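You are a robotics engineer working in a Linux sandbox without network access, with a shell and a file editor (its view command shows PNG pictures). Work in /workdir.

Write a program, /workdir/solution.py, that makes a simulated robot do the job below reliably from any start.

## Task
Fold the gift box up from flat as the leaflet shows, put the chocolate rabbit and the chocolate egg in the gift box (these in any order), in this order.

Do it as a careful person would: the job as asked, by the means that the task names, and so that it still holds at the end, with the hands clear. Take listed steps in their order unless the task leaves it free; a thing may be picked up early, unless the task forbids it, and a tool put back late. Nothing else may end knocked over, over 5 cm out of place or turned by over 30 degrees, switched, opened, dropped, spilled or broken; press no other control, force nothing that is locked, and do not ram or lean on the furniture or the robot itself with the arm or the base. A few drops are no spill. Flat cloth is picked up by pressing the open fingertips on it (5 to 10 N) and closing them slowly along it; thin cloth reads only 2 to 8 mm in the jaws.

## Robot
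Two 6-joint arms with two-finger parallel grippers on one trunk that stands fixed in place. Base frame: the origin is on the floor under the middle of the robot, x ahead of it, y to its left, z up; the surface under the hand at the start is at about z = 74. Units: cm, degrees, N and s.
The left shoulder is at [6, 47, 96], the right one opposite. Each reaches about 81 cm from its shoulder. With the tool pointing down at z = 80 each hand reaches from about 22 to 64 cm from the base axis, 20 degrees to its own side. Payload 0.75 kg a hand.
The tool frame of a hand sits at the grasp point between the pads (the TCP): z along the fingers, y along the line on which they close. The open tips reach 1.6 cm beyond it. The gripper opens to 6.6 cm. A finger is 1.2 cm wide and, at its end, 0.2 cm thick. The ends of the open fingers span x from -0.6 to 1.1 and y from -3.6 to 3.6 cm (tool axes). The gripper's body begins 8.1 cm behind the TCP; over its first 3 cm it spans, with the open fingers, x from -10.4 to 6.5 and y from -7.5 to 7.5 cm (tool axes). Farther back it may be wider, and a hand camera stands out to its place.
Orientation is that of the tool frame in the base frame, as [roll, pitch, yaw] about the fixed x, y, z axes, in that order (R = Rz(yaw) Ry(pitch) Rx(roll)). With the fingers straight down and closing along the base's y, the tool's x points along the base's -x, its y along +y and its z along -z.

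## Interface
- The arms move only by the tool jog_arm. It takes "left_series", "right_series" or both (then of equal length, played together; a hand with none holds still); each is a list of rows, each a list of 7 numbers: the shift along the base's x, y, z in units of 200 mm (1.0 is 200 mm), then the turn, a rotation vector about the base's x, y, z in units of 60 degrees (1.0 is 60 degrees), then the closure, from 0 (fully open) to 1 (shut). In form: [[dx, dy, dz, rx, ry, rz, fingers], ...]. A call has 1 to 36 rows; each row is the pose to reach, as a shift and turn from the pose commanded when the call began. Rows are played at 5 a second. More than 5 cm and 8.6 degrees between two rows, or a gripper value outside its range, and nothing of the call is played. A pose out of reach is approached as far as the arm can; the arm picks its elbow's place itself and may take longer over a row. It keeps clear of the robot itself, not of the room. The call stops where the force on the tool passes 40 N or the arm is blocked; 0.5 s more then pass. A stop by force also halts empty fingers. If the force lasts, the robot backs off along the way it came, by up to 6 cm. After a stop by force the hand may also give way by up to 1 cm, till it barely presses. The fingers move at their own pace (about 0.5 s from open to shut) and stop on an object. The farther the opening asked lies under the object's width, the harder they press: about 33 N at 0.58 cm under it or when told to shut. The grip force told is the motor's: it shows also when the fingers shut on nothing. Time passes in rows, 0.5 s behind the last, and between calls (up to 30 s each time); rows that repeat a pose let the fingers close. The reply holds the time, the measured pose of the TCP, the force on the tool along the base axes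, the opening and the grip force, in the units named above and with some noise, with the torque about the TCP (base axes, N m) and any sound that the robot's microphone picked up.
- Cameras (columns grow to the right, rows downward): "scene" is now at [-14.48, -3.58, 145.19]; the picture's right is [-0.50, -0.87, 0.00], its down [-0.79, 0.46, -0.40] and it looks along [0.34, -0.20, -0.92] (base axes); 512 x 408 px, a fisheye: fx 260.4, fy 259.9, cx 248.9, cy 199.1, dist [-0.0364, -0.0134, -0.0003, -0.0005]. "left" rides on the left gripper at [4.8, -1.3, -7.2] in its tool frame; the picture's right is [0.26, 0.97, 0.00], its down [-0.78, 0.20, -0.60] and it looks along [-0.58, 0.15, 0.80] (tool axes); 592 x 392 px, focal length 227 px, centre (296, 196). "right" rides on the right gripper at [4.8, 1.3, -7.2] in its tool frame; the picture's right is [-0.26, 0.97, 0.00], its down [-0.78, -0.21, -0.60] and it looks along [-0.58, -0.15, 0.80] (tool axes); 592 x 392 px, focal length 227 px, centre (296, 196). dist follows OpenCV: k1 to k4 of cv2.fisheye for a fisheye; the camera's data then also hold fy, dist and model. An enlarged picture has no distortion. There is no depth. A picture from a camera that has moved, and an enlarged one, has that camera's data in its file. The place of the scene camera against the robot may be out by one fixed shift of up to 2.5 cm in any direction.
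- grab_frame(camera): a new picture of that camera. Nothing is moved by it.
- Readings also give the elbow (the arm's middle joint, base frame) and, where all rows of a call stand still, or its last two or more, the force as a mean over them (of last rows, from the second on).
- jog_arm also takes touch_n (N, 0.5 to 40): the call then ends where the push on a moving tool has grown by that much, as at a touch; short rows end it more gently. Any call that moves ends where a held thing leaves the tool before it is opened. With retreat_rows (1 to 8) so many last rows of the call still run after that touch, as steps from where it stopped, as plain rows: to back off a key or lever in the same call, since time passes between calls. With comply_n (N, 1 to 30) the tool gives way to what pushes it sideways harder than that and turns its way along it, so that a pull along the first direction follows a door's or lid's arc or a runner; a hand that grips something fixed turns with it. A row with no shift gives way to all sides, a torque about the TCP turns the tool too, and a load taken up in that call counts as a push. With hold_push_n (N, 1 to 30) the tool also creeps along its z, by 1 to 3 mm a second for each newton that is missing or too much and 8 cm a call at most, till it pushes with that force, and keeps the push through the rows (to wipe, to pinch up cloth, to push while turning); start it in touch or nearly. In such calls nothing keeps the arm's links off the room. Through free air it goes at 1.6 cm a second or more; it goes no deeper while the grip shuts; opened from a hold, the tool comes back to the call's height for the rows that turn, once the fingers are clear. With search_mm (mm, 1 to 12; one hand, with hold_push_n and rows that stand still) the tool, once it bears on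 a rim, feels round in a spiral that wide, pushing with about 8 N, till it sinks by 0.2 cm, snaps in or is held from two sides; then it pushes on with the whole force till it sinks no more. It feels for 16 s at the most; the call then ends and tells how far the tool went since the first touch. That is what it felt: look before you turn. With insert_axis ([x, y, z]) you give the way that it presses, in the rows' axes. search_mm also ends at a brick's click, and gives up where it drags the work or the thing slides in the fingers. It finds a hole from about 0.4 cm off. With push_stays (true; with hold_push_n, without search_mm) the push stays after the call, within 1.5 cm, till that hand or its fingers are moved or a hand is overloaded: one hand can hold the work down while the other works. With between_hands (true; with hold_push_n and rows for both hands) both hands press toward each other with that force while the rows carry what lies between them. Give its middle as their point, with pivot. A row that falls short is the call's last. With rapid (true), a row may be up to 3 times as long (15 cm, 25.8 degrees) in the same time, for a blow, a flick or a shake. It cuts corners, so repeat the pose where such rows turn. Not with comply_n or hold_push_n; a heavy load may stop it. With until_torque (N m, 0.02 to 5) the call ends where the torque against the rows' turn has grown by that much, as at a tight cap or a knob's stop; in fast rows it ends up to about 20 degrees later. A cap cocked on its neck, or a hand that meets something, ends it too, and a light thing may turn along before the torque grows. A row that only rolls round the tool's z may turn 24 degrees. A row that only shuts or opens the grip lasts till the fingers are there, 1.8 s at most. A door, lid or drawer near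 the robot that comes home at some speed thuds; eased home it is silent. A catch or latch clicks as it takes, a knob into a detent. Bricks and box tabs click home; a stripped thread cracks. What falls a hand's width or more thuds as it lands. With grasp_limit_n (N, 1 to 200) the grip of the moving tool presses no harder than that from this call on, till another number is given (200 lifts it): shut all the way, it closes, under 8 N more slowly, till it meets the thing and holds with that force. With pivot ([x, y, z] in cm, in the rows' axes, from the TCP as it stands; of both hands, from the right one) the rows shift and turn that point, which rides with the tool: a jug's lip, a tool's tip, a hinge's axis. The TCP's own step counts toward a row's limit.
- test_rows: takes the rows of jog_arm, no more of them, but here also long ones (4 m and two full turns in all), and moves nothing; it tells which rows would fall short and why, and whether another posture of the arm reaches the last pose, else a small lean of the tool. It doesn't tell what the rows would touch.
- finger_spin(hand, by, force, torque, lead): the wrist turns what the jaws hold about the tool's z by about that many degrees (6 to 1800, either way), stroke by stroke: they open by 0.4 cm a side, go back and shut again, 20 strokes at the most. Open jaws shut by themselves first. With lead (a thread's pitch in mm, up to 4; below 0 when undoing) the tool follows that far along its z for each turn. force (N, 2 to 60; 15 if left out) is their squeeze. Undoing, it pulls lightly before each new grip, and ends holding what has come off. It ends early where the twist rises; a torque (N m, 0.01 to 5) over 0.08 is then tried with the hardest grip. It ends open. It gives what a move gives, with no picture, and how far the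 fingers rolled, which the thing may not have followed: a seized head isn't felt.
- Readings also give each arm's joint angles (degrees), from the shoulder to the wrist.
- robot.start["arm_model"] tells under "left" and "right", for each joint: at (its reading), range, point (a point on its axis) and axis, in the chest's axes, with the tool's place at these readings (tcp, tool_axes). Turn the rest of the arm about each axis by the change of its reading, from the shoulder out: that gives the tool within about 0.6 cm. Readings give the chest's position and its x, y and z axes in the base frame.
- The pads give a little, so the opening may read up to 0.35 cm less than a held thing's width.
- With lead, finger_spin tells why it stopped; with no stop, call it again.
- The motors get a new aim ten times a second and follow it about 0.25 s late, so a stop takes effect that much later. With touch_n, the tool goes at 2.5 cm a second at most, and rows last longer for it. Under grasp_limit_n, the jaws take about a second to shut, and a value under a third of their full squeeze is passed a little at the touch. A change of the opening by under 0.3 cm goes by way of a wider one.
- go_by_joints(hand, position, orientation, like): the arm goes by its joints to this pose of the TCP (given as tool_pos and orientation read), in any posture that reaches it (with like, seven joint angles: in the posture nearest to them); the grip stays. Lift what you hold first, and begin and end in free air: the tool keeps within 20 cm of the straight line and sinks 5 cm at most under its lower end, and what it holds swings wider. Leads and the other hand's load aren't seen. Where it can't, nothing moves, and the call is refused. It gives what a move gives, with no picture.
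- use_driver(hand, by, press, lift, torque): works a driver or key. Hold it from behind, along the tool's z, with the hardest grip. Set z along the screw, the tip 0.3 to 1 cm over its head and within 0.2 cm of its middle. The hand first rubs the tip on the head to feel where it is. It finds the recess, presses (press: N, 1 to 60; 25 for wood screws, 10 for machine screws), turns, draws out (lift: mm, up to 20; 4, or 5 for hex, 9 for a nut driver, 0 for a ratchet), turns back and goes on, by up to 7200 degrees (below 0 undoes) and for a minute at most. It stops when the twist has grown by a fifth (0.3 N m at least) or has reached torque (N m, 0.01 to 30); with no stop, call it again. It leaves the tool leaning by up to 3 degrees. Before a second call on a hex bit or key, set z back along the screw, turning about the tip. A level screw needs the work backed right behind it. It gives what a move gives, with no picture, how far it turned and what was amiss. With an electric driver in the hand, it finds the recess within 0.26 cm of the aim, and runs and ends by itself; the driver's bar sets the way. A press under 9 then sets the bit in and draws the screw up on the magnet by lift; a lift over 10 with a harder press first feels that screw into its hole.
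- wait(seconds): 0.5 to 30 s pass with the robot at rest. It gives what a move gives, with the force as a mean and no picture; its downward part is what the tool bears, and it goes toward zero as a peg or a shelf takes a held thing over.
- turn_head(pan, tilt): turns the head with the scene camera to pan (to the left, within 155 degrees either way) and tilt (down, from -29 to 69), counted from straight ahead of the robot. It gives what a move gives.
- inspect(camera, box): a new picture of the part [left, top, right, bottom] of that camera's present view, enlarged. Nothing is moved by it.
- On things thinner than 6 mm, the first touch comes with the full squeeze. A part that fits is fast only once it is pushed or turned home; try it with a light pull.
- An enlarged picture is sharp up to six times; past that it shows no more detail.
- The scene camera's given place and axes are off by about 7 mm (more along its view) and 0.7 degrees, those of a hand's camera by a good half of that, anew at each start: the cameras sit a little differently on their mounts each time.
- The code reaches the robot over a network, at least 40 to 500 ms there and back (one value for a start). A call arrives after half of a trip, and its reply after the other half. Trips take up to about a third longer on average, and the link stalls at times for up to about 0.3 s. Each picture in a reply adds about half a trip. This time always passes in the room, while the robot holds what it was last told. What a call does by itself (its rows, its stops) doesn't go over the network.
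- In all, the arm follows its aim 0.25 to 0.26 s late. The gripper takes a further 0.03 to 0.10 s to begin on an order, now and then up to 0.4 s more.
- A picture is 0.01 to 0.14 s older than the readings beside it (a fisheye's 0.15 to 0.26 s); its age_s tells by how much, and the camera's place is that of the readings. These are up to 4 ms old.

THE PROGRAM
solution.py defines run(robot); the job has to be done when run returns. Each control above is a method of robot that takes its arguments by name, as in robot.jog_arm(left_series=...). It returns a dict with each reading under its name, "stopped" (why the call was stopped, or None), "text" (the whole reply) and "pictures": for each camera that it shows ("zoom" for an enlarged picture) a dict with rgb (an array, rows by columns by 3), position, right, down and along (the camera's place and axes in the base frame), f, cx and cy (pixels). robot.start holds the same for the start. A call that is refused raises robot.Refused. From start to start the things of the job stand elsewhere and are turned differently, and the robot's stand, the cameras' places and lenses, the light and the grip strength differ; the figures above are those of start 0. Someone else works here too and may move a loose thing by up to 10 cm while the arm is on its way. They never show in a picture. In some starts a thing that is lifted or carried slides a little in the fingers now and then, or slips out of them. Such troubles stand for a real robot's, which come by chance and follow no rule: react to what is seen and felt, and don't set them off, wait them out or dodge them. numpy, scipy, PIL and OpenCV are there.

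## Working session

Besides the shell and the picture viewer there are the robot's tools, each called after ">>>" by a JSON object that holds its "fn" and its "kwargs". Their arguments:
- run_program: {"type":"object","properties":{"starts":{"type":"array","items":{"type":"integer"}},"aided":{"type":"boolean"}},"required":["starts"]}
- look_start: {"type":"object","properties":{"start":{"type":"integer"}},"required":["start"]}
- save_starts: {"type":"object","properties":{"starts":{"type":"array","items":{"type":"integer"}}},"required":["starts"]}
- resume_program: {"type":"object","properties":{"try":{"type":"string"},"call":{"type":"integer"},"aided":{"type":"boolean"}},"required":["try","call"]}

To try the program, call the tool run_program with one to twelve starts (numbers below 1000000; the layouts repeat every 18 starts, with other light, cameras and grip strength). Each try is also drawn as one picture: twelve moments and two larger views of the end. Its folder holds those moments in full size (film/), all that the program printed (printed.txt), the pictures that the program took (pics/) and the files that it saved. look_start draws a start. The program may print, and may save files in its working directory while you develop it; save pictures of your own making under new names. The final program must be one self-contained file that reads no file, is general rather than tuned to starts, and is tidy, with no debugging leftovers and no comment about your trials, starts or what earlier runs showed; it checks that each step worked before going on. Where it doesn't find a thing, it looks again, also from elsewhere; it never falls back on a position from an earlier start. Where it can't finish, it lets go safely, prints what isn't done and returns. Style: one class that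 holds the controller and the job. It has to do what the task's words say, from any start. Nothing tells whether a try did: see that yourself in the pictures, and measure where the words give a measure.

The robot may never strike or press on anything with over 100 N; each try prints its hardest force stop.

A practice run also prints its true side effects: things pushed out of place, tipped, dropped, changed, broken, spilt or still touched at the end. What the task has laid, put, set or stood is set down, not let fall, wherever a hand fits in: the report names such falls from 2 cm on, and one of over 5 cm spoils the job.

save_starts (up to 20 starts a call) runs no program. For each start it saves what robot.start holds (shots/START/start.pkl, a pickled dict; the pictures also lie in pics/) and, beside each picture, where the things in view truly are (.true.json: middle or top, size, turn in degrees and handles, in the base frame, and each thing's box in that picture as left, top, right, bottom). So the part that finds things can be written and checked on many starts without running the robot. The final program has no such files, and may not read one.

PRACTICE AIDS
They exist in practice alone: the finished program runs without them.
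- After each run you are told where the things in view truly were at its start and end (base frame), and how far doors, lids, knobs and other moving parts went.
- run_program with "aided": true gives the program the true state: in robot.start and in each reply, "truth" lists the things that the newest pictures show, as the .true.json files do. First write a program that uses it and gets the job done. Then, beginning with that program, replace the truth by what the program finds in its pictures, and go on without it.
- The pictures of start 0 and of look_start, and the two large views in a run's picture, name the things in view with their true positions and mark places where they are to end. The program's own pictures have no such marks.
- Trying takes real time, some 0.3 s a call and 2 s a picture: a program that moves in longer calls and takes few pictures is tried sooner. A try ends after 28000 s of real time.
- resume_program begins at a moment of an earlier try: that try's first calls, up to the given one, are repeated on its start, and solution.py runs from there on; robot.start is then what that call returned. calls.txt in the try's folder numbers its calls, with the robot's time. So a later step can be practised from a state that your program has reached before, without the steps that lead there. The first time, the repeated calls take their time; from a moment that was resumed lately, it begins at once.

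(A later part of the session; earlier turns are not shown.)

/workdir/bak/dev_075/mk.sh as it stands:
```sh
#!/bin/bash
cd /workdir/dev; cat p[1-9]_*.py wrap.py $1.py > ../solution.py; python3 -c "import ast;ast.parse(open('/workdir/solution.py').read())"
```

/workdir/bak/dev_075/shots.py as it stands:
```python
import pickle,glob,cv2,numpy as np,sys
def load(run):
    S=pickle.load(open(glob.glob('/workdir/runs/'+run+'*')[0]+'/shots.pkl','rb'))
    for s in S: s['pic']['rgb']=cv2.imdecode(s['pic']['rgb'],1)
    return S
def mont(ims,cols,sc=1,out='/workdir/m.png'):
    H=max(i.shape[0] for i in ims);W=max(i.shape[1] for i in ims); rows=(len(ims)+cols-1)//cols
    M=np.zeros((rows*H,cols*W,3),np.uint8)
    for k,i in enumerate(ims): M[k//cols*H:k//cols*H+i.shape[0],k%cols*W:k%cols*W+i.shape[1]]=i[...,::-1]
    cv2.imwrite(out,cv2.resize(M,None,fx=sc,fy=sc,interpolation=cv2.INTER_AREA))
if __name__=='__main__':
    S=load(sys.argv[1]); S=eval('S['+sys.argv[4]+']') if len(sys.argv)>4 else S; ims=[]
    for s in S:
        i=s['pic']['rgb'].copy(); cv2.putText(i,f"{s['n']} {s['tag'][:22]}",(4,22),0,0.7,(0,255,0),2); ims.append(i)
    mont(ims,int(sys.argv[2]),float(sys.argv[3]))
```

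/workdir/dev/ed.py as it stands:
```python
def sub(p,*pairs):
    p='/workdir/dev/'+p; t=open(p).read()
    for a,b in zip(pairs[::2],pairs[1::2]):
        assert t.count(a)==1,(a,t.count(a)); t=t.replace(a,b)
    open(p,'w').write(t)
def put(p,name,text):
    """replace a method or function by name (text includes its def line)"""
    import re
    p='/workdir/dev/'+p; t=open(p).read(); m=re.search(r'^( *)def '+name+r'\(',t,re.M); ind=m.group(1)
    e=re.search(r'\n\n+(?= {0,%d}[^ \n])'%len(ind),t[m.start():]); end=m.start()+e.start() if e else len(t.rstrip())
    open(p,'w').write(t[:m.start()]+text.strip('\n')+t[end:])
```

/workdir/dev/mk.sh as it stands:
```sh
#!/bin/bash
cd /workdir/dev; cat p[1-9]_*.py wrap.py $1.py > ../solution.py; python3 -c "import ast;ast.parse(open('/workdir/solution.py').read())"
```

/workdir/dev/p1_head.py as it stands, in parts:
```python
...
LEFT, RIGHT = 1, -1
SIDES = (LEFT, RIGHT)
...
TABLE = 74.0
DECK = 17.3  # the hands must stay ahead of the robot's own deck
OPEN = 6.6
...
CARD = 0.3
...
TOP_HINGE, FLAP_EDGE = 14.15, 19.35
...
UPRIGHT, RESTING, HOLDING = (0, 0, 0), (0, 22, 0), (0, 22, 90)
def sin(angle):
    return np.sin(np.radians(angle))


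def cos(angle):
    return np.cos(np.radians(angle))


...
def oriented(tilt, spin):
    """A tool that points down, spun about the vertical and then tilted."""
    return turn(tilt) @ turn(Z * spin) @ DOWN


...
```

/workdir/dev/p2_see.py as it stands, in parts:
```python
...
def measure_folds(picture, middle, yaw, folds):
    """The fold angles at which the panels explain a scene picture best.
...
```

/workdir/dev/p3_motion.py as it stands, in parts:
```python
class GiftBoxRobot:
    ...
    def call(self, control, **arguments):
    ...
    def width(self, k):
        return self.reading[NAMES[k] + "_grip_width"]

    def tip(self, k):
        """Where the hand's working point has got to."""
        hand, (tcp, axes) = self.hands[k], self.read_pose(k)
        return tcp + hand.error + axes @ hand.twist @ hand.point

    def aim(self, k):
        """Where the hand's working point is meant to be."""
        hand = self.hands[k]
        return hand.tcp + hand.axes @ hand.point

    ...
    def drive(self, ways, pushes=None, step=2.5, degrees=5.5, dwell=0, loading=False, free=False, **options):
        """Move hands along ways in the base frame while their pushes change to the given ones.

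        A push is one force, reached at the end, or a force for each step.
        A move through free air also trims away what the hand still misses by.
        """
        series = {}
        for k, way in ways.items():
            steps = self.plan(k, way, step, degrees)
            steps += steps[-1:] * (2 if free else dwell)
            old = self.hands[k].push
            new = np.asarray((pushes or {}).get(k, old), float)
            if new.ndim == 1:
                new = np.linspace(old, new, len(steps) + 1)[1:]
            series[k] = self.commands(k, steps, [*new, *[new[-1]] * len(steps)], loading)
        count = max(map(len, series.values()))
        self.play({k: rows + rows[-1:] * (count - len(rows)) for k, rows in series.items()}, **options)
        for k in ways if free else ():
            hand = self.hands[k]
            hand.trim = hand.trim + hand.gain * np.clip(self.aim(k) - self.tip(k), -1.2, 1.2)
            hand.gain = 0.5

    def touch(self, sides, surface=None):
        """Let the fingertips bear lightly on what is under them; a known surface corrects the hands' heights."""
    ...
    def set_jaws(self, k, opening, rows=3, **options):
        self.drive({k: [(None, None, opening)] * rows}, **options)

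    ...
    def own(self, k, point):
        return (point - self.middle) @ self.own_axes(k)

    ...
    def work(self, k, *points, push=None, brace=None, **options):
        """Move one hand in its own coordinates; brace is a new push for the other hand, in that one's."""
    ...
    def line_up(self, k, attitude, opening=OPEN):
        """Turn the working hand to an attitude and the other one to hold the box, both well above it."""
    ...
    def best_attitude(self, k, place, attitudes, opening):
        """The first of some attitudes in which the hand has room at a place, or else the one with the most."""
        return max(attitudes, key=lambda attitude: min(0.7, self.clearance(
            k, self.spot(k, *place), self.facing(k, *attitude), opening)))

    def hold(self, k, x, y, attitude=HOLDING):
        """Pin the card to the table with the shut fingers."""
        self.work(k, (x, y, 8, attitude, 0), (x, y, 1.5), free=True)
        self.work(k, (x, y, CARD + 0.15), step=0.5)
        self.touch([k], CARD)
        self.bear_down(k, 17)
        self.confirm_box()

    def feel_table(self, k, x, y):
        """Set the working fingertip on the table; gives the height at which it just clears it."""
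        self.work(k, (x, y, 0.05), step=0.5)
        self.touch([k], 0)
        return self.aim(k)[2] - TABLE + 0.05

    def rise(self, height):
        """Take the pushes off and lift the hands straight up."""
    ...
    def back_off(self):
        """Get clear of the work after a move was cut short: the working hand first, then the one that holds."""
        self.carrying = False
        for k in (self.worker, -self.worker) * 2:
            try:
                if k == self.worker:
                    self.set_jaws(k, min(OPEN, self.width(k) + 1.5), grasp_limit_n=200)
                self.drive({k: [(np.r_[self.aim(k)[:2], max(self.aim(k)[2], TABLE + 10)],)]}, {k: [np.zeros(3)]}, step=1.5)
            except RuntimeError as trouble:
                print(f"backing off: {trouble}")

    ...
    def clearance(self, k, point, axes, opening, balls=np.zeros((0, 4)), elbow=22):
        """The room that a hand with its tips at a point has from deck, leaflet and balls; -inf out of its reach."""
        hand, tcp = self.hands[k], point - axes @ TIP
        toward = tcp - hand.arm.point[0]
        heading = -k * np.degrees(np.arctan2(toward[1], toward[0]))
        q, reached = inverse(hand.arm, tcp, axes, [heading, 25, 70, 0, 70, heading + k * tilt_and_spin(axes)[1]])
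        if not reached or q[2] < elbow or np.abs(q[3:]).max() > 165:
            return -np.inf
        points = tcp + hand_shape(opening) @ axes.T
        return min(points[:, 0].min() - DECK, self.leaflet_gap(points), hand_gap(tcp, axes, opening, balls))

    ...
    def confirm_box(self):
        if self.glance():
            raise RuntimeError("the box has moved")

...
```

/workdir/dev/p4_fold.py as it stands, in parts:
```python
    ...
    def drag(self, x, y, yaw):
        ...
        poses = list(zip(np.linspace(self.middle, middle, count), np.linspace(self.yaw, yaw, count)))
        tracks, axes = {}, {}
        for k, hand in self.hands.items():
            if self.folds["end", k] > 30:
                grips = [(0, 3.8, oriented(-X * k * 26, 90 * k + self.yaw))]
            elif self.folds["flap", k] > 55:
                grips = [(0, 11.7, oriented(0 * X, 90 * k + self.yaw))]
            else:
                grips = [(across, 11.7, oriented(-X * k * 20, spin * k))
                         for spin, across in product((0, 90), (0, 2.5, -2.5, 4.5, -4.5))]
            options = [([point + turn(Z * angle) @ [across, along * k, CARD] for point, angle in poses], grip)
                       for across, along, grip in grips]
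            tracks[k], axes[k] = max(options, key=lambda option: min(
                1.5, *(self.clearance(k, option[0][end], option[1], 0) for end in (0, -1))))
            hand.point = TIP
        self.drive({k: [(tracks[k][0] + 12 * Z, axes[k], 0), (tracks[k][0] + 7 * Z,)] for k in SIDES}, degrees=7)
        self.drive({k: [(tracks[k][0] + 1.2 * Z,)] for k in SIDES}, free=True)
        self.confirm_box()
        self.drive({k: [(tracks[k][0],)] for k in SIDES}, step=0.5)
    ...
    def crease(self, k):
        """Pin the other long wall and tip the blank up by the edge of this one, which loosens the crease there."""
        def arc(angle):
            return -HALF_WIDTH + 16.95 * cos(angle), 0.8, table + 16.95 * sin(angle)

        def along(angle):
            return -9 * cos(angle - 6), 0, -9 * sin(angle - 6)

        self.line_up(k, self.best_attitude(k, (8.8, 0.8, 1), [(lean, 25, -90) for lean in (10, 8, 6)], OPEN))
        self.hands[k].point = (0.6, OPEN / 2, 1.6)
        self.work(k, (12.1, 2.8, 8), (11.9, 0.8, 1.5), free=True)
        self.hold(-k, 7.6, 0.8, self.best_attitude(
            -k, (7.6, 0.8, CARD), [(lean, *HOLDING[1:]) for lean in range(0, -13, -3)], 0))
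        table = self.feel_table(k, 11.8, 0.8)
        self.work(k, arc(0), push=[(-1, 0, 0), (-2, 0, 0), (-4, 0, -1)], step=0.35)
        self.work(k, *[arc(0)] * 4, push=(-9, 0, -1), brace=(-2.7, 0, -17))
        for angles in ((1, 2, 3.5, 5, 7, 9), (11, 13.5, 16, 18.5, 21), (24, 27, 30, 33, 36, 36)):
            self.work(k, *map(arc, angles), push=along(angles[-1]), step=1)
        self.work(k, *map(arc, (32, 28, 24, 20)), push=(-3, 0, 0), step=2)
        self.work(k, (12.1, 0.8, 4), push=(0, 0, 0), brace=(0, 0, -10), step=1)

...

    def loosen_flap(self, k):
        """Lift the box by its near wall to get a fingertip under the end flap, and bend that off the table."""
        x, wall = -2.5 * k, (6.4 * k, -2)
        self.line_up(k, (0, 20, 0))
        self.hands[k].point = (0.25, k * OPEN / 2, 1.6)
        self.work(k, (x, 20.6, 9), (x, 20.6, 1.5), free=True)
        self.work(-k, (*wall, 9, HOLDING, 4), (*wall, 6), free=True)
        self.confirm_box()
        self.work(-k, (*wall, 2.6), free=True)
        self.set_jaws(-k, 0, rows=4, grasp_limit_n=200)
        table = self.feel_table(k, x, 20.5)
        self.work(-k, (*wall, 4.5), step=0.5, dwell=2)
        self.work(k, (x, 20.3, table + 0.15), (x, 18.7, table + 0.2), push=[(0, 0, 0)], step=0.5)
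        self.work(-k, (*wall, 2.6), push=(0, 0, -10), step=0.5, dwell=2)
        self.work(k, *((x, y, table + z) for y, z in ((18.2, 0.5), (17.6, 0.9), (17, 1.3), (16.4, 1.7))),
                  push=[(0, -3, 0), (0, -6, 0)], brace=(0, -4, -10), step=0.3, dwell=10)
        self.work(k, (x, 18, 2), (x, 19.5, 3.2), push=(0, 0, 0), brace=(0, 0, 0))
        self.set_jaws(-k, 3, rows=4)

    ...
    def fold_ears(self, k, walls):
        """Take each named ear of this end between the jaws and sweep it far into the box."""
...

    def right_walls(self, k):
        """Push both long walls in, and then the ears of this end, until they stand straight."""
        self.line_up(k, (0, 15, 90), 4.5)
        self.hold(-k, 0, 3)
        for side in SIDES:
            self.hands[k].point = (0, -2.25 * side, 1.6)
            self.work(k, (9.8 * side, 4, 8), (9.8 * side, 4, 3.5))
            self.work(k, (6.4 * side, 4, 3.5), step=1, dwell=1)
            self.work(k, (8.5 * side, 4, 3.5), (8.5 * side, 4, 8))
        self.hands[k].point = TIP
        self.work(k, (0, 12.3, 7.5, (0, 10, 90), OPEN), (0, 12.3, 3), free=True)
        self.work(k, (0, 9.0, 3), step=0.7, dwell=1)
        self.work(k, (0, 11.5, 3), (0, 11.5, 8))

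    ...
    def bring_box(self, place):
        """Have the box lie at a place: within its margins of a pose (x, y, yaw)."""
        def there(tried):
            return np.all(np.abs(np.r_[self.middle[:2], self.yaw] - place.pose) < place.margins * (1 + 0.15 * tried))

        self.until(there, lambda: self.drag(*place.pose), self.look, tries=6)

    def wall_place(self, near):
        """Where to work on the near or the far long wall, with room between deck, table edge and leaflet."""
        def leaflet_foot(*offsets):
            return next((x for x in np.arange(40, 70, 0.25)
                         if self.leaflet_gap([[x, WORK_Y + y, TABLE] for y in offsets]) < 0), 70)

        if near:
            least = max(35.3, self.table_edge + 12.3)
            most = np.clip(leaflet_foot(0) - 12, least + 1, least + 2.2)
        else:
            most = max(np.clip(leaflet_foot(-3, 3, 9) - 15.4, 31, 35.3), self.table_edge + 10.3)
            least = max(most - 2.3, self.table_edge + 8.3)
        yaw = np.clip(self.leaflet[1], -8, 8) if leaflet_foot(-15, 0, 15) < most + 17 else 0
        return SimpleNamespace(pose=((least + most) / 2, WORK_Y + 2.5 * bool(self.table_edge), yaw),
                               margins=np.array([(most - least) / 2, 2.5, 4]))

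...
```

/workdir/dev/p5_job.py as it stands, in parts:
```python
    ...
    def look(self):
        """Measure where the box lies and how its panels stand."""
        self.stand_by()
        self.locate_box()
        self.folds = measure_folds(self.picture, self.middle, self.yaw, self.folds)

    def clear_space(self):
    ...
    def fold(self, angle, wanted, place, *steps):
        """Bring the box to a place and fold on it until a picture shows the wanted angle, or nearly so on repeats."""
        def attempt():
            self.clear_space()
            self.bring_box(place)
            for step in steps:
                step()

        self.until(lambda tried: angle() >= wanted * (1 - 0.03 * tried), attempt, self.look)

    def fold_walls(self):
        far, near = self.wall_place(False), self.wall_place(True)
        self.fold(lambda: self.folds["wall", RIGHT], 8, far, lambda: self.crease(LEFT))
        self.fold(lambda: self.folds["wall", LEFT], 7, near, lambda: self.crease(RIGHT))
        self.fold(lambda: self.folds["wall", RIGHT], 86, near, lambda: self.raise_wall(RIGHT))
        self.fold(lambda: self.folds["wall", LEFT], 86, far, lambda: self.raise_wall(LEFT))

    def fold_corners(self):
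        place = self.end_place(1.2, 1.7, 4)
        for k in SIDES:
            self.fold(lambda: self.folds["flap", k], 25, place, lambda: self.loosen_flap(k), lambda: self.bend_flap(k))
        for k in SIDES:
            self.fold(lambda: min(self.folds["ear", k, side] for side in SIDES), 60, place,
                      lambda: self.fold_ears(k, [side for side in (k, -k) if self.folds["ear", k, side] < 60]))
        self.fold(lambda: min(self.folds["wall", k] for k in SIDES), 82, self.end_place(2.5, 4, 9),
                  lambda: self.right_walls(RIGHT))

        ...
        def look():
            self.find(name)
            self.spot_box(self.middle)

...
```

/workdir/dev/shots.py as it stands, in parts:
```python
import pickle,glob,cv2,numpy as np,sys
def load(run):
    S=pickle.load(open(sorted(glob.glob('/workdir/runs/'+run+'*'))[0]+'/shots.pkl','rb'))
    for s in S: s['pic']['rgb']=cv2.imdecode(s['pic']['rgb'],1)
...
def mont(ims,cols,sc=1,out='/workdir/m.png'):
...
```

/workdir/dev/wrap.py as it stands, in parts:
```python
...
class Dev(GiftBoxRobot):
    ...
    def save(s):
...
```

```bash
cd /workdir; cp -r dev bak/dev_088
cat > dev/e20.py <<'E'
def st(s,k,t):
    T=s.truth; m=1 if T['gift box']['yaw']<0 else -1; e='left' if k*m>0 else 'right'
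    a=[round(T[f'gift box {e} {n}']['now']) for n in('outer wall','wall top','inner wall')]
    ears=[round(v['now']) for n,v in sorted(T.items()) if 'ear' in n.split() and e in n.split()]
    print(t,'tip %.1f %.1f %.1f'%tuple(s.own(k,s.tip(k))),'box',T['gift box']['centre'],T['gift box']['yaw'],T['gift box']['tilt'],a,'walls %.0f %.0f'%(T['gift box front wall']['now'],T['gift box back wall']['now']),'ears',ears)
def ears(s,k,walls,count):
        def at(x, y, z, lean, opening=3.6):
            return x * side, y, z, (lean * side, 15, 90), opening
        s.line_up(k, (0, 15, 90), 5)
        s.hold(-k, 0, 3)
        for side in walls:
            s.hands[k].point = (0, -1.8 * side, 1.6)
            x = 8 - 3.8 * np.tan(np.radians(np.clip(s.folds["ear", k, side], -20, 35)))
            s.work(k, at(x, 12.7, 8, 0, 5), at(x, 12.7, 1.4, 0, 5), free=True); st(s,k,'down')
            path=[(6.3, 12.9, 14)]*(x>6.5)+[(4.2, 12.2, 14),(3.2, 11.1, 10)]
            if count: path+=[(2.9,10.3,8),(2.9, 8, 0), (4, 6.3, -6),(5.1, 5.8, -8)]
            for x,y,lean in path:
                s.work(k, at(x, y, 1.4, lean), step=1, degrees=3, dwell=1)
            st(s,k,'most')
            s.call("wait", seconds=1)
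            s.folds["ear", k, side] = 90 if count else 30
            if count: s.work(k, at(4, 6.5, 1.5, -5), at(2.9, 8.5, 1.6, 0), at(2.9, 11.5, 2, 0), at(2.9, 12.5, 8, 0), step=1.5)
            else: s.work(k, at(5.6, 12.5, 1.6, 0), at(5.6, 12.5, 8, 0), step=1.5)
            st(s,k,'after')
def loosen(s,k,N,lean,x):
        print('== try',k,N,lean)
        def at(a):
            return x, TOP_HINGE+5.2*cos(a)-1.1*sin(lean), table+5.2*sin(a)-1.1*cos(lean)
        s.line_up(k, (0, lean, 0))
        s.hands[k].point = (0.25, k * OPEN / 2, 1.6)
        s.work(k, (x, 20.6, 9), (x, 20.6, 1.5), free=True)
        s.work(-k, (6.4*k, -2, 9, HOLDING, 4), (6.4*k, -2, 6), free=True)
        s.confirm_box()
        s.work(-k, (6.4*k, -2, 2.6), free=True)
        s.set_jaws(-k,0,rows=4,grasp_limit_n=200)
        s.work(k,(x,20.5,0.55),step=0.5); print('lag',s.tip(k)[2]-s.aim(k)[2])
        if s.tip(k)[2]-s.aim(k)[2]>0.15: s.touch([k],0)
        table = s.feel_table(k, x, 20.5); st(s,k,'felt')
        s.work(-k, (6.4*k, -2, 4.8), step=0.5, dwell=2); st(s,k,'lift')
        s.work(k, (x,20.3,table+0.1),(x,18.7,table+0.15), push=[(0,0,0)], step=0.5); st(s,k,'under')
        s.work(-k, (6.4*k, -2, 2.6), push=(0,0,-10), step=0.5, dwell=2); st(s,k,'down')
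        for angles in [(14,20),(26,32),(38,44),(50,56)]:
          s.work(k, *map(at,angles), push=[(0, -N * cos(a - 20), -N * sin(a - 20)) for a in angles], step=1, dwell=1); st(s,k,angles[-1])
        for y, z in ((15.6, 3.3), (14.7, 3.2)):
            s.work(k, (x, y, table + z), push=(0, -3.5, -1), step=0.5, dwell=1); st(s,k,y)
        s.call("wait", seconds=10)
        s.work(k, (x, 15.4, 2.9), (x, 17, 2.3), (x, 20, 2), (x, 21, 4), push=(0, 0, 0), brace=(0, 0, 0), step=1); st(s,k,'off')
        s.set_jaws(-k,3,rows=4)
        s.rise(8); st(s,k,'end')
def show(s): s.look(); print('FOLDS',' '.join(f'{n[0][0]}{v}' for n,v in s.folds.items()))
def run(robot):
    s=Dev(robot,('088_start2',202))
    try:
        show(s)
        for k in SIDES: ears(s,k,(k,-k),0); show(s)
        for k in SIDES: loosen(s,k,7,20,-k); show(s)
        for k in SIDES: ears(s,k,(k,-k),1); show(s)
    except RuntimeError as e: print('ERR',e)
    finally: s.save()
E
dev/mk.sh e20; sed -n 200,204p runs/088_start2/calls.txt | cut -c1-100
```

```text
200 398.9 s jog_arm
201 400.8 s jog_arm
202 401.1 s inspect
203 405.8 s jog_arm
204 406.1 s inspect
```

>>> {"fn": "resume_program", "kwargs": {"try": "088_start2", "call": 202, "aided": true}}

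```text
start 2: the program crashed; ended at 413 s after 11 calls; force stops 0; side effects: favour is still touched; picture: runs/089_start2/film.png
truly, at the start (base frame, cm): gift box middle [33.8, 4.1, 74.1], turned 114.0 degrees; chocolate rabbit middle [46.3, 24.8, 77.9], turned -32.0 degrees; gift box inside top [33.4, 4.0, 74.3], turned 114.0 degrees; chocolate egg middle [31.7, -37.2, 75.5], turned -152.0 degrees; gift box right front ear middle [36.7, 18.3, 74.1], turned to 0.0 degrees (shut 90.0, open 0.0); gift box left inner wall middle [40.8, -11.5, 74.1], turned to 0.0 degrees (shut 90.0, open 0.0); gift box front wall middle [41.6, 7.7, 74.1], turned to 0.0 degrees (shut 90.0, open 0.0); gift box left wall top middle [39.7, -9.1, 74.1], turned to 0.0 degrees (shut 90.0, open 0.0); gift box left outer wall middle [38.6, -6.6, 74.1], turned to 0.0 degrees (shut 90.0, open 0.0); gift box left back ear middle [30.9, -10.0, 74.1], turned to 0.0 degrees (shut 90.0, open 0.0); gift box right outer wall middle [29.0, 14.9, 74.1], turned to 0.0 degrees (shut 90.0, open 0.0); gift box right wall top middle [27.9, 17.4, 74.1], turned to 0.0 degrees (shut 90.0, open 0.0); gift box right inner wall middle [26.8, 19.8, 74.1], turned to 0.0 degrees (shut 90.0, open 0.0); gift box left front ear middle [46.3, -3.1, 74.1], turned to 0.0 degrees (shut 90.0, open 0.0); gift box right back ear middle [21.3, 11.3, 74.1], turned to 0.0 degrees (shut 90.0, open 0.0); gift box back wall middle [26.0, 0.6, 74.1], turned to 0.0 degrees (shut 90.0, open 0.0)
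truly, at the end (base frame, cm): gift box middle [36.0, 1.8, 74.1], turned 90.0 degrees; chocolate rabbit middle [46.7, 42.5, 77.9], turned -29.0 degrees; gift box inside top [35.6, 1.8, 74.3], turned 90.0 degrees; chocolate egg middle [31.7, -37.2, 75.5], turned -152.0 degrees; gift box right front ear middle [43.1, 13.3, 76.4], turned to -18.2 degrees (shut 90.0, open 0.0); gift box front wall middle [42.2, 1.7, 76.6], turned to 88.2 degrees (shut 90.0, open 0.0); gift box back wall middle [29.8, 1.8, 76.6], turned to 89.2 degrees (shut 90.0, open 0.0); gift box left outer wall middle [35.9, -10.0, 74.1], turned to 0.0 degrees (shut 90.0, open 0.0); gift box right outer wall middle [36.1, 13.5, 74.2], turned to 0.0 degrees (shut 90.0, open 0.0); gift box right wall top middle [36.1, 16.2, 74.2], turned to 1.0 degrees (shut 90.0, open 0.0); gift box right inner wall middle [36.1, 18.9, 74.2], turned to -0.0 degrees (shut 90.0, open 0.0); gift box left front ear middle [43.0, -9.8, 76.4], turned to -18.2 degrees (shut 90.0, open 0.0); gift box left wall top middle [35.9, -12.7, 74.2], turned to 0.7 degrees (shut 90.0, open 0.0); gift box left back ear middle [28.7, -9.7, 76.4], turned to -22.5 degrees (shut 90.0, open 0.0); gift box left inner wall middle [35.9, -15.4, 74.2], turned to -0.0 degrees (shut 90.0, open 0.0); gift box right back ear middle [28.9, 13.3, 76.4], turned to -22.5 degrees (shut 90.0, open 0.0)
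truly, parts that move: gift box right front ear turns from 90 (shut) to 0 (open) degrees: 0 at the start, -38.4 to 0.1 on the way, -18.2 at the end; gift box left inner wall turns from 90 (shut) to 0 (open) degrees: 0 at the start, 0 to 0 on the way, -0 at the end; gift box front wall turns from 90 (shut) to 0 (open) degrees: 0 at the start, 0 to 149.1 on the way, 88.2 at the end; gift box left wall top turns from 90 (shut) to 0 (open) degrees: 0 at the start, 0 to 0.7 on the way, 0.7 at the end; gift box left outer wall turns from 90 (shut) to 0 (open) degrees: 0 at the start, -0.1 to 3 on the way, 0 at the end; gift box left back ear turns from 90 (shut) to 0 (open) degrees: 0 at the start, -45.7 to 0.2 on the way, -22.5 at the end; gift box right outer wall turns from 90 (shut) to 0 (open) degrees: 0 at the start, -0.1 to 2 on the way, 0 at the end; gift box right wall top turns from 90 (shut) to 0 (open) degrees: 0 at the start, 0 to 1.3 on the way, 1 at the end
FOLDS w88 w90 e0 e0 f0 f0 e-15 e-30 e-30 e-15
down tip 9.2 12.8 1.4 box [36.0, 1.8, 74.1] 90.0 0 [0, 1, 0] walls 88 89 ears [-22, -18]
Traceback (most recent call last):
  File "solution.py", line 1562, in run
    for k in SIDES: ears(s,k,(k,-k),0); show(s)
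                    ~~~~^^^^^^^^^^^^^^
  File "solution.py", line 1522, in ears
    path=[(6.3, 12.9, 14)]*(x>6.5)+[(4.2, 12.2, 14),(3.2, 11.1, 10)]
         ~~~~~~~~~~~~~~~~~^^~~~~~~
TypeError: can't multiply sequence by non-int of type 'numpy.bool'
```

```bash
cd /workdir; sed -i 's/\*(x>6.5)/*int(x>6.5)/' dev/e20.py; dev/mk.sh e20
```

```text
(no output)
```

>>> {"fn": "resume_program", "kwargs": {"try": "088_start2", "call": 202, "aided": true}}

```text
start 2: the program ran to its end; ended at 714 s after 163 calls; force stops 0; side effects: none; picture: runs/090_start2/film.png
truly, at the start (base frame, cm): gift box middle [33.8, 4.1, 74.1], turned 114.0 degrees; chocolate rabbit middle [46.3, 24.8, 77.9], turned -32.0 degrees; gift box inside top [33.4, 4.0, 74.3], turned 114.0 degrees; chocolate egg middle [31.7, -37.2, 75.5], turned -152.0 degrees; gift box right front ear middle [36.7, 18.3, 74.1], turned to 0.0 degrees (shut 90.0, open 0.0); gift box left inner wall middle [40.8, -11.5, 74.1], turned to 0.0 degrees (shut 90.0, open 0.0); gift box front wall middle [41.6, 7.7, 74.1], turned to 0.0 degrees (shut 90.0, open 0.0); gift box left wall top middle [39.7, -9.1, 74.1], turned to 0.0 degrees (shut 90.0, open 0.0); gift box left outer wall middle [38.6, -6.6, 74.1], turned to 0.0 degrees (shut 90.0, open 0.0); gift box left back ear middle [30.9, -10.0, 74.1], turned to 0.0 degrees (shut 90.0, open 0.0); gift box right outer wall middle [29.0, 14.9, 74.1], turned to 0.0 degrees (shut 90.0, open 0.0); gift box right wall top middle [27.9, 17.4, 74.1], turned to 0.0 degrees (shut 90.0, open 0.0); gift box right inner wall middle [26.8, 19.8, 74.1], turned to 0.0 degrees (shut 90.0, open 0.0); gift box left front ear middle [46.3, -3.1,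 74.1], turned to 0.0 degrees (shut 90.0, open 0.0); gift box right back ear middle [21.3, 11.3, 74.1], turned to 0.0 degrees (shut 90.0, open 0.0); gift box back wall middle [26.0, 0.6, 74.1], turned to 0.0 degrees (shut 90.0, open 0.0)
truly, at the end (base frame, cm): gift box middle [35.6, 1.9, 74.1], turned 88.0 degrees; chocolate rabbit middle [46.7, 42.5, 77.9], turned -29.0 degrees; gift box inside top [35.2, 1.9, 74.3], turned 88.0 degrees; chocolate egg middle [31.7, -37.2, 75.5], turned -152.0 degrees; gift box left inner wall middle [35.1, -14.6, 76.2], turned to 1.3 degrees (shut 90.0, open 0.0); gift box right inner wall middle [36.0, 18.2, 76.2], turned to 1.2 degrees (shut 90.0, open 0.0); gift box left front ear middle [39.7, -8.0, 77.1], turned to 73.2 degrees (shut 90.0, open 0.0); gift box left wall top middle [35.2, -12.5, 74.4], turned to 38.2 degrees (shut 90.0, open 0.0); gift box left outer wall middle [35.3, -9.9, 74.2], turned to 0.8 degrees (shut 90.0, open 0.0); gift box left back ear middle [31.3, -7.1, 77.0], turned to 89.4 degrees (shut 90.0, open 0.0); gift box right wall top middle [36.0, 16.2, 74.4], turned to 40.1 degrees (shut 90.0, open 0.0); gift box right front ear middle [40.2, 11.4, 77.1], turned to 74.4 degrees (shut 90.0, open 0.0); gift box right outer wall middle [35.9, 13.6, 74.2], turned to 0.7 degrees (shut 90.0, open 0.0); gift box right back ear middle [31.8, 10.9, 77.0], turned to 92.1 degrees (shut 90.0, open 0.0); gift box front wall middle [42.5, 1.7, 76.4], turned to 71.5 degrees (shut 90.0, open 0.0); gift box back wall middle [28.9, 2.0, 76.5], turned to 77.0 degrees (shut 90.0, open 0.0)
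truly, parts that move: gift box right front ear turns from 90 (shut) to 0 (open) degrees: 0 at the start, -18.2 to 166.4 on the way, 74.4 at the end; gift box left inner wall turns from 90 (shut) to 0 (open) degrees: 0 at the start, 0 to 14.3 on the way, 1.3 at the end; gift box front wall turns from 90 (shut) to 0 (open) degrees: 0 at the start, 0 to 88.2 on the way, 71.5 at the end; gift box left wall top turns from 90 (shut) to 0 (open) degrees: 0 at the start, -0.2 to 69.1 on the way, 38.2 at the end; gift box left outer wall turns from 90 (shut) to 0 (open) degrees: 0 at the start, 0 to 2.8 on the way, 0.8 at the end; gift box left back ear turns from 90 (shut) to 0 (open) degrees: 0 at the start, -22.5 to 160.6 on the way, 89.4 at the end; gift box right outer wall turns from 90 (shut) to 0 (open) degrees: 0 at the start, 0 to 3.5 on the way, 0.7 at the end; gift box right wall top turns from 90 (shut) to 0 (open) degrees: 0 at the start, 0 to 72 on the way, 40.1 at the end
ip -0.8 20.9 4.2 box [35.8, 1.7, 74.2] 88.0 0 [1, 40, 1] walls 87 90 ears [37, 34]
end tip -0.7 21.0 8.1 box [35.8, 1.7, 74.1] 88.0 0 [1, 40, 1] walls 87 90 ears [37, 34]
FOLDS w88 w90 e0 e0 f40 f0 e30 e30 e30 e30
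== try -1 7 20
lag -0.04825094719413414
felt tip 0.9 20.5 0.1 box [35.5, 1.6, 74.2] 88.0 0 [0, 1, 0] walls 87 90 ears [35, 31]
lift tip 0.9 20.4 0.1 box [35.5, 1.6, 75.2] 88.0 9 [0, 1, 0] walls 87 81 ears [34, 31]
under tip 0.9 18.8 0.2 box [35.6, 1.6, 75.3] 88.0 9 [0, 0, 0] walls 87 80 ears [34, 31]
down tip 1.0 18.7 0.2 box [35.4, 2.0, 74.2] 88.0 0 [0, 1, 0] walls 87 91 ears [34, 31]
20 tip 0.8 18.6 0.9 box [35.4, 2.0, 74.2] 88.0 0 [2, 4, 3] walls 87 91 ears [34, 31]
32 tip 0.7 17.9 2.1 box [35.4, 2.0, 74.2] 89.0 0 [2, 14, 13] walls 87 90 ears [34, 31]
44 tip 0.8 17.1 2.9 box [35.4, 2.0, 74.2] 89.0 0 [3, 28, 14] walls 87 90 ears [34, 31]
56 tip 1.0 16.4 3.4 box [35.5, 2.0, 74.2] 89.0 0 [3, 38, 14] walls 87 90 ears [34, 31]
15.6 tip 1.0 15.4 3.4 box [35.5, 2.0, 74.2] 89.0 0 [3, 50, 12] walls 87 90 ears [35, 31]
14.7 tip 0.9 14.6 3.4 box [35.5, 2.0, 74.2] 89.0 0 [3, 63, 11] walls 87 90 ears [35, 31]
off tip 0.7 20.8 4.2 box [35.5, 1.9, 74.2] 89.0 0 [1, 38, 1] walls 87 90 ears [34, 31]
end tip 0.8 20.9 8.3 box [35.5, 1.9, 74.1] 89.0 0 [1, 38, 1] walls 87 90 ears [34, 31]
FOLDS w88 w90 e0 e0 f40 f45 e30 e30 e30 e30
down tip 6.1 12.6 1.4 box [35.5, 1.9, 74.1] 89.0 0 [1, 40, 1] walls 87 90 ears [37, 34]
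most tip 5.0 5.8 1.4 box [35.5, 1.9, 74.1] 89.0 0 [1, 40, 1] walls 76 90 ears [37, 166]
after tip 2.9 12.4 8.2 box [35.5, 1.9, 74.1] 89.0 0 [1, 40, 1] walls 76 90 ears [37, 93]
down tip -5.9 12.6 1.4 box [35.5, 1.9, 74.1] 89.0 0 [1, 40, 1] walls 76 90 ears [37, 93]
most tip -4.9 5.9 1.4 box [35.5, 1.8, 74.1] 89.0 0 [1, 40, 1] walls 76 77 ears [164, 95]
after tip -2.6 12.5 8.2 box [35.5, 1.8, 74.1] 89.0 0 [1, 40, 1] walls 71 76 ears [92, 74]
FOLDS w72 w78 e0 e0 f40 f40 e75 e90 e15 e30
down tip -5.9 12.7 1.5 box [35.6, 1.8, 74.1] 89.0 0 [1, 38, 1] walls 71 76 ears [34, 31]
most tip -5.0 5.6 1.3 box [35.6, 1.8, 74.1] 89.0 0 [1, 38, 1] walls 77 76 ears [34, 165]
after tip -3.0 12.6 8.1 box [35.6, 1.8, 74.1] 89.0 0 [1, 38, 1] walls 77 76 ears [34, 92]
down tip 7.1 12.7 1.2 box [35.6, 1.8, 74.1] 89.0 0 [1, 38, 1] walls 77 76 ears [34, 92]
most tip 4.8 5.8 1.6 box [35.5, 1.8, 74.1] 88.0 0 [1, 38, 1] walls 77 78 ears [160, 100]
after tip 2.8 12.6 8.1 box [35.5, 1.8, 74.1] 88.0 0 [1, 38, 1] walls 72 77 ears [89, 73]
FOLDS w72 w78 e0 e0 f40 f45 e75 e90 e90 e75
```

```bash
cd /workdir
cat > /tmp/v.py <<'E'
import sys; sys.path.insert(0,'/workdir/dev')
from shots import *
S=load('088_start12')
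ims=[s['pic']['rgb'] for s in S if s['n'] in (87,136)]
S=load('088_start6'); ims+=[s['pic']['rgb'] for s in S if s['n'] in (94,128)]
print([i.shape for i in ims])
mont(ims,2,0.7)
E
python3 /tmp/v.py
```

```text
[(512, 512, 3), (512, 512, 3), (512, 512, 3), (512, 512, 3)]
```

View /workdir/m.png

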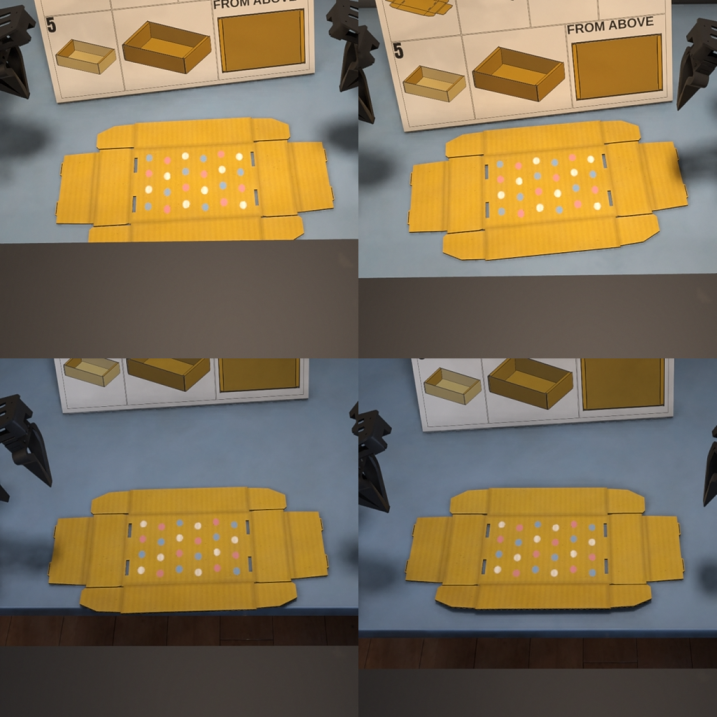

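```bash
cd /workdir/dev; cat > /tmp/e.py <<'E'
import sys; sys.path.insert(0,'/workdir/dev')
from ed import *
import re
t=open('/workdir/dev/p4_fold.py').read()
a=t.index('    def loosen_flap'); b=t.index('    def right_walls')
t=t[:a]+'''    def fold_ears(self, k, angle):
        """Take the ears of this end between the jaws and sweep them in, so far that they stay at 30 or 90 degrees."""
        def at(x, y, z, lean=0, opening=3.6):
            return x * side, y, z, (lean * side, 15, 90), opening

        sweep, back = [(6.3, 12.9, 14), (4.2, 12.2, 14), (3.2, 11.1, 10)], [(5.6, 12.5)]
        if angle == 90:
            sweep += [(2.9, 10.3, 8), (2.9, 8, 0), (4, 6.3, -6), (5.1, 5.8, -8)]
            back = [(4, 6.5), (2.9, 8.5), (2.9, 12.5)]
        self.line_up(k, (0, 15, 90), 5)
        self.hold(-k, 0, 3)
        for side in (k, -k):
            if self.folds["ear", k, side] >= angle / 1.5:
                continue
            self.hands[k].point = (0, -1.8 * side, 1.6)
            start = 8 - 3.8 * np.tan(np.radians(np.clip(self.folds["ear", k, side], -20, 35)))
            self.work(k, at(start, 12.7, 8, 0, 5), at(start, 12.7, 1.4, 0, 5), free=True)
            for x, y, lean in sweep[int(start < 6.5):]:
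                self.work(k, at(x, y, 1.4, lean), step=1, degrees=3, dwell=1)
            self.call("wait", seconds=1)
            self.folds["ear", k, side] = angle
            self.work(k, *(at(x, y, 1.6) for x, y in back), at(*back[-1], 8), step=1.5)

    def bend_flap(self, k):
        """Lift the box by its near wall to get a fingertip under the end flap, and bend that up.

        The ears, turned in a little, keep the end wall flat meanwhile, so that the crease next to it gives.
        """
        def edge(angle):
            return -k, TOP_HINGE - 0.4 + 5.2 * cos(angle), table - 1 + 5.2 * sin(angle)

        wall = 6.4 * k, -2
        self.line_up(k, (0, 20, 0))
        self.hands[k].point = (0.25, k * OPEN / 2, 1.6)
        self.work(k, (-k, 20.6, 9), (-k, 20.6, 1.5), free=True)
        table = self.feel_table(k, -k, 20.5)
        self.work(k, (-k, 20.5, table + 0.2), push=(0, 0, 0))
        self.work(-k, (*wall, 9, HOLDING, 4), (*wall, 6), free=True)
        self.confirm_box()
        self.work(-k, (*wall, 2.6), free=True)
        self.set_jaws(-k, 0, rows=4, grasp_limit_n=200)
        if self.width(-k) < 0.08:
            raise RuntimeError("the fingers have missed the near wall")
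        self.work(-k, (*wall, 4.8), step=0.5, dwell=2)
        self.work(k, (-k, 20.3, table + 0.1), (-k, 18.7, table + 0.15), step=0.5)
        self.work(-k, (*wall, 2.6), push=(0, 0, -10), step=0.5, dwell=2)
        for angles in ((14, 20), (26, 32), (38, 44), (50, 56)):
            self.work(k, *map(edge, angles), push=[(0, -7 * cos(a - 20), -7 * sin(a - 20)) for a in angles], dwell=1)
        self.work(k, (-k, 15.6, table + 3.3), (-k, 14.5, table + 3.2), push=(0, -3.5, -1), step=0.3, dwell=1)
        self.call("wait", seconds=10)
        self.work(k, (-k, 15.4, 2.9), (-k, 17, 2.3), (-k, 20, 2), (-k, 21, 4), push=(0, 0, 0), brace=(0, 0, 0), step=1)
        self.set_jaws(-k, 3, rows=4)

'''+t[b:]
open('/workdir/dev/p4_fold.py','w').write(t)
sub('p4_fold.py',
'''                grips = [(across, 11.7, oriented(-X * k * 20, spin * k))
                         for spin, across in product((0, 90), (0, 2.5, -2.5, 4.5, -4.5))]
''','''                offsets = (0,) if self.folds["wall", LEFT] > 45 else (0, 2.5, -2.5, 4.5, -4.5)
                grips = [(across, 11.7, oriented(-X * k * 20, spin * k)) for spin, across in product((0, 90), offsets)]
''',
'''        self.hold(-k, 7.6, 0.8, self.best_attitude(
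            -k, (7.6, 0.8, CARD),''','''        self.hold(-k, 7.3, 0.8, self.best_attitude(
            -k, (7.3, 0.8, CARD),''',
'''15.4, 31, 35.3), self.table_edge + 10.3)
            least = max(most - 2.3, self.table_edge + 8.3)''','''15.4, 32.3, 35.3), self.table_edge + 10.3)
            least = max(most - 2.3, 31, self.table_edge + 8.3)''')
sub('p3_motion.py',
'''            hand.trim = hand.trim + hand.gain * np.clip(self.aim(k) - self.tip(k), -1.2, 1.2)
''','''            miss = self.aim(k) - self.tip(k)
            hand.trim = hand.trim + (1 if np.linalg.norm(miss) > 0.9 else hand.gain) * np.clip(miss, -1.5, 1.5)
''',
'''        self.work(k, (x, y, 0.05), step=0.5)
        self.touch([k], 0)
''','''        for height in (0.45, 0.05):
            self.work(k, (x, y, height), step=0.5, dwell=1)
            if self.tip(k)[2] > self.aim(k)[2] + 0.35:
                break
        self.touch([k], 0)
''',
'''                if k == self.worker:
                    self.set_jaws(k, min(OPEN, self.width(k) + 1.5), grasp_limit_n=200)
                self.drive({k: [(np.r_[self.aim(k)[:2], max(self.aim(k)[2], TABLE + 10)],)]}, {k: [np.zeros(3)]}, step=1.5)
''','''                self.set_jaws(k, min(OPEN, self.width(k) + 1.5), grasp_limit_n=200)
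                above = np.r_[self.aim(k)[:2], max(self.aim(k)[2], TABLE + 10)]
                self.drive({k: [(above,)]}, {k: [np.zeros(3)]}, step=1.5, free=True)
''',
'min(points[:, 0].min() - DECK,','min(points[:, 0].min() - hand.error[0] - DECK,')
sub('p5_job.py',
'''        self.folds = measure_folds(self.picture, self.middle, self.yaw, self.folds)
''','''        near_wall = self.folds["wall", RIGHT]
        self.folds = measure_folds(self.picture, self.middle, self.yaw, self.folds)
        if self.middle[0] < 34 and near_wall < 36:  # the deck hides its edge
            self.folds["wall", RIGHT] = near_wall
''',
'''far, lambda: self.crease(LEFT))''','''far,
                  lambda: self.crease(LEFT), self.look, lambda: self.bring_box(near))''',
'''        for k in SIDES:
            self.fold(lambda: self.folds["flap", k], 25, place, lambda: self.loosen_flap(k), lambda: self.bend_flap(k))
        for k in SIDES:
            self.fold(lambda: min(self.folds["ear", k, side] for side in SIDES), 60, place,
                      lambda: self.fold_ears(k, [side for side in (k, -k) if self.folds["ear", k, side] < 60]))
''','''        for k in SIDES:
            self.fold(lambda: ears(k), 15, place, lambda: self.fold_ears(k, 30))
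            self.fold(lambda: self.folds["flap", k], 25, place, lambda: self.bend_flap(k))
        for k in SIDES:
            self.fold(lambda: ears(k), 60, place, lambda: self.fold_ears(k, 90))
''',
'''    def fold_corners(self):
        place''','''    def fold_corners(self):
        def ears(k):
            return min(self.folds["ear", k, side] for side in SIDES)

        place''',
'''attempt, self.look)''','''attempt, self.look, tries=5)''')
E
python3 /tmp/e.py; grep -n "grip_width\|finger_force" /workdir/runs/090_start2/*.txt | head -3; grep -E "r\[6\.[0-9] +-[12]\.[0-9]? +2\.[0-9]\]" /workdir/runs/08*/log.txt | grep -o "w[0-9.]*" | sort | uniq -c
```

```text
(no output)
```

```bash
cd /workdir; cat > /tmp/w.py <<'E'
import pickle,glob,numpy as np
for R in sorted(glob.glob('runs/08[4678]_*')+glob.glob('runs/090*')):
    st=pickle.load(open(R+'/states.pkl','rb')); o={1:[],-1:[]}; e={1:[],-1:[]}
    for n in sorted(st):
        d=pickle.loads(st[n])
        for k,nm in((1,'left'),(-1,'right')):
            if d['hands'][k].opening==0:
                w=d['reading'][nm+'_grip_width']
                if (d['tag'].startswith('loosen') and k!=d['worker'] and 76<d['hands'][k].tcp[2]<81) or (d['tag'].startswith('lift_end') and k==d['worker']): o[k].append(w)
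                elif d['tag'].startswith('drag'): e[k].append(w)
    f=lambda v:'%.2f %.2f %.2f'%tuple(np.percentile(v,[5,50,95])) if v else '-'
    print(R[5:],[f(o[k]) for k in o],[f(e[k]) for k in e])
E
python3 /tmp/w.py
```

```text
084_start12 ['0.02 0.02 0.02', '0.01 0.01 0.01'] ['0.00 0.00 0.00', '0.00 0.01 0.01']
084_start16 ['-', '0.00 0.00 0.00'] ['0.00 0.01 0.02', '0.00 0.00 0.00']
084_start8 ['0.05 0.19 0.19', '0.03 0.18 0.18'] ['0.00 0.00 0.00', '0.00 0.00 0.01']
084_start9 ['-', '-'] ['-', '-']
086_start16 ['-', '-'] ['0.00 0.01 0.02', '0.00 0.00 0.00']
087_start12 ['0.16 0.17 0.20', '0.19 0.19 0.20'] ['0.00 0.00 0.03', '0.00 0.00 0.01']
087_start4 ['0.17 0.20 0.20', '0.17 0.17 0.18'] ['0.00 0.03 0.03', '0.00 0.00 0.00']
087_start6 ['-', '-'] ['0.00 0.00 0.00', '0.00 0.00 0.00']
087_start9 ['-', '-'] ['0.00 0.00 0.00', '0.00 0.00 0.00']
088_start12 ['-', '-'] ['0.00 0.00 0.02', '0.00 0.00 0.02']
088_start13 ['0.23 0.23 0.23', '0.21 0.21 0.21'] ['0.00 0.00 0.04', '0.00 0.02 0.02']
088_start2 ['0.00 0.00 0.20', '0.18 0.18 0.18'] ['0.00 0.00 0.02', '0.00 0.00 0.01']
088_start6 ['0.17 0.17 0.17', '0.19 0.19 0.19'] ['0.00 0.00 0.03', '0.00 0.00 0.01']
090_start2 ['-', '-'] ['0.00 0.00 0.00', '0.00 0.00 0.01']
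```

```bash
cd /workdir/dev; python3 - <<'E'
from ed import *
sub('p4_fold.py','''        self.work(k, (-k, 20.5, table + 0.2), push=(0, 0, 0))
''','','''(-k, 18.7, table + 0.15), step=0.5)''','''(-k, 18.7, table + 0.15), push=[(0, 0, 0)], step=0.5)''')
E
./mk.sh e14; cat /tmp/g1.py | head -30; python3 -m pyflakes ../solution.py 2>&1 | head
```

```text
import sys; sys.path.insert(0,'/workdir/dev')
exec(''.join(open('/workdir/dev/'+f).read() for f in ['p1_head.py','p2_see.py','p3_motion.py','p4_fold.py','p5_job.py','wrap.py']))
class R: 
    start=pickle.load(open('/workdir/shots/8/start.pkl','rb'))
import os; os.chdir('/tmp')
s=Dev(R); s.middle=np.array([35.5,1,74]); s.yaw=0
def pose(k,place,att,op,point):
    ax=s.facing(k,*att); return (s.spot(k,*place)-ax@np.array(point),ax,op)
python3.13: No module named pyflakes
```

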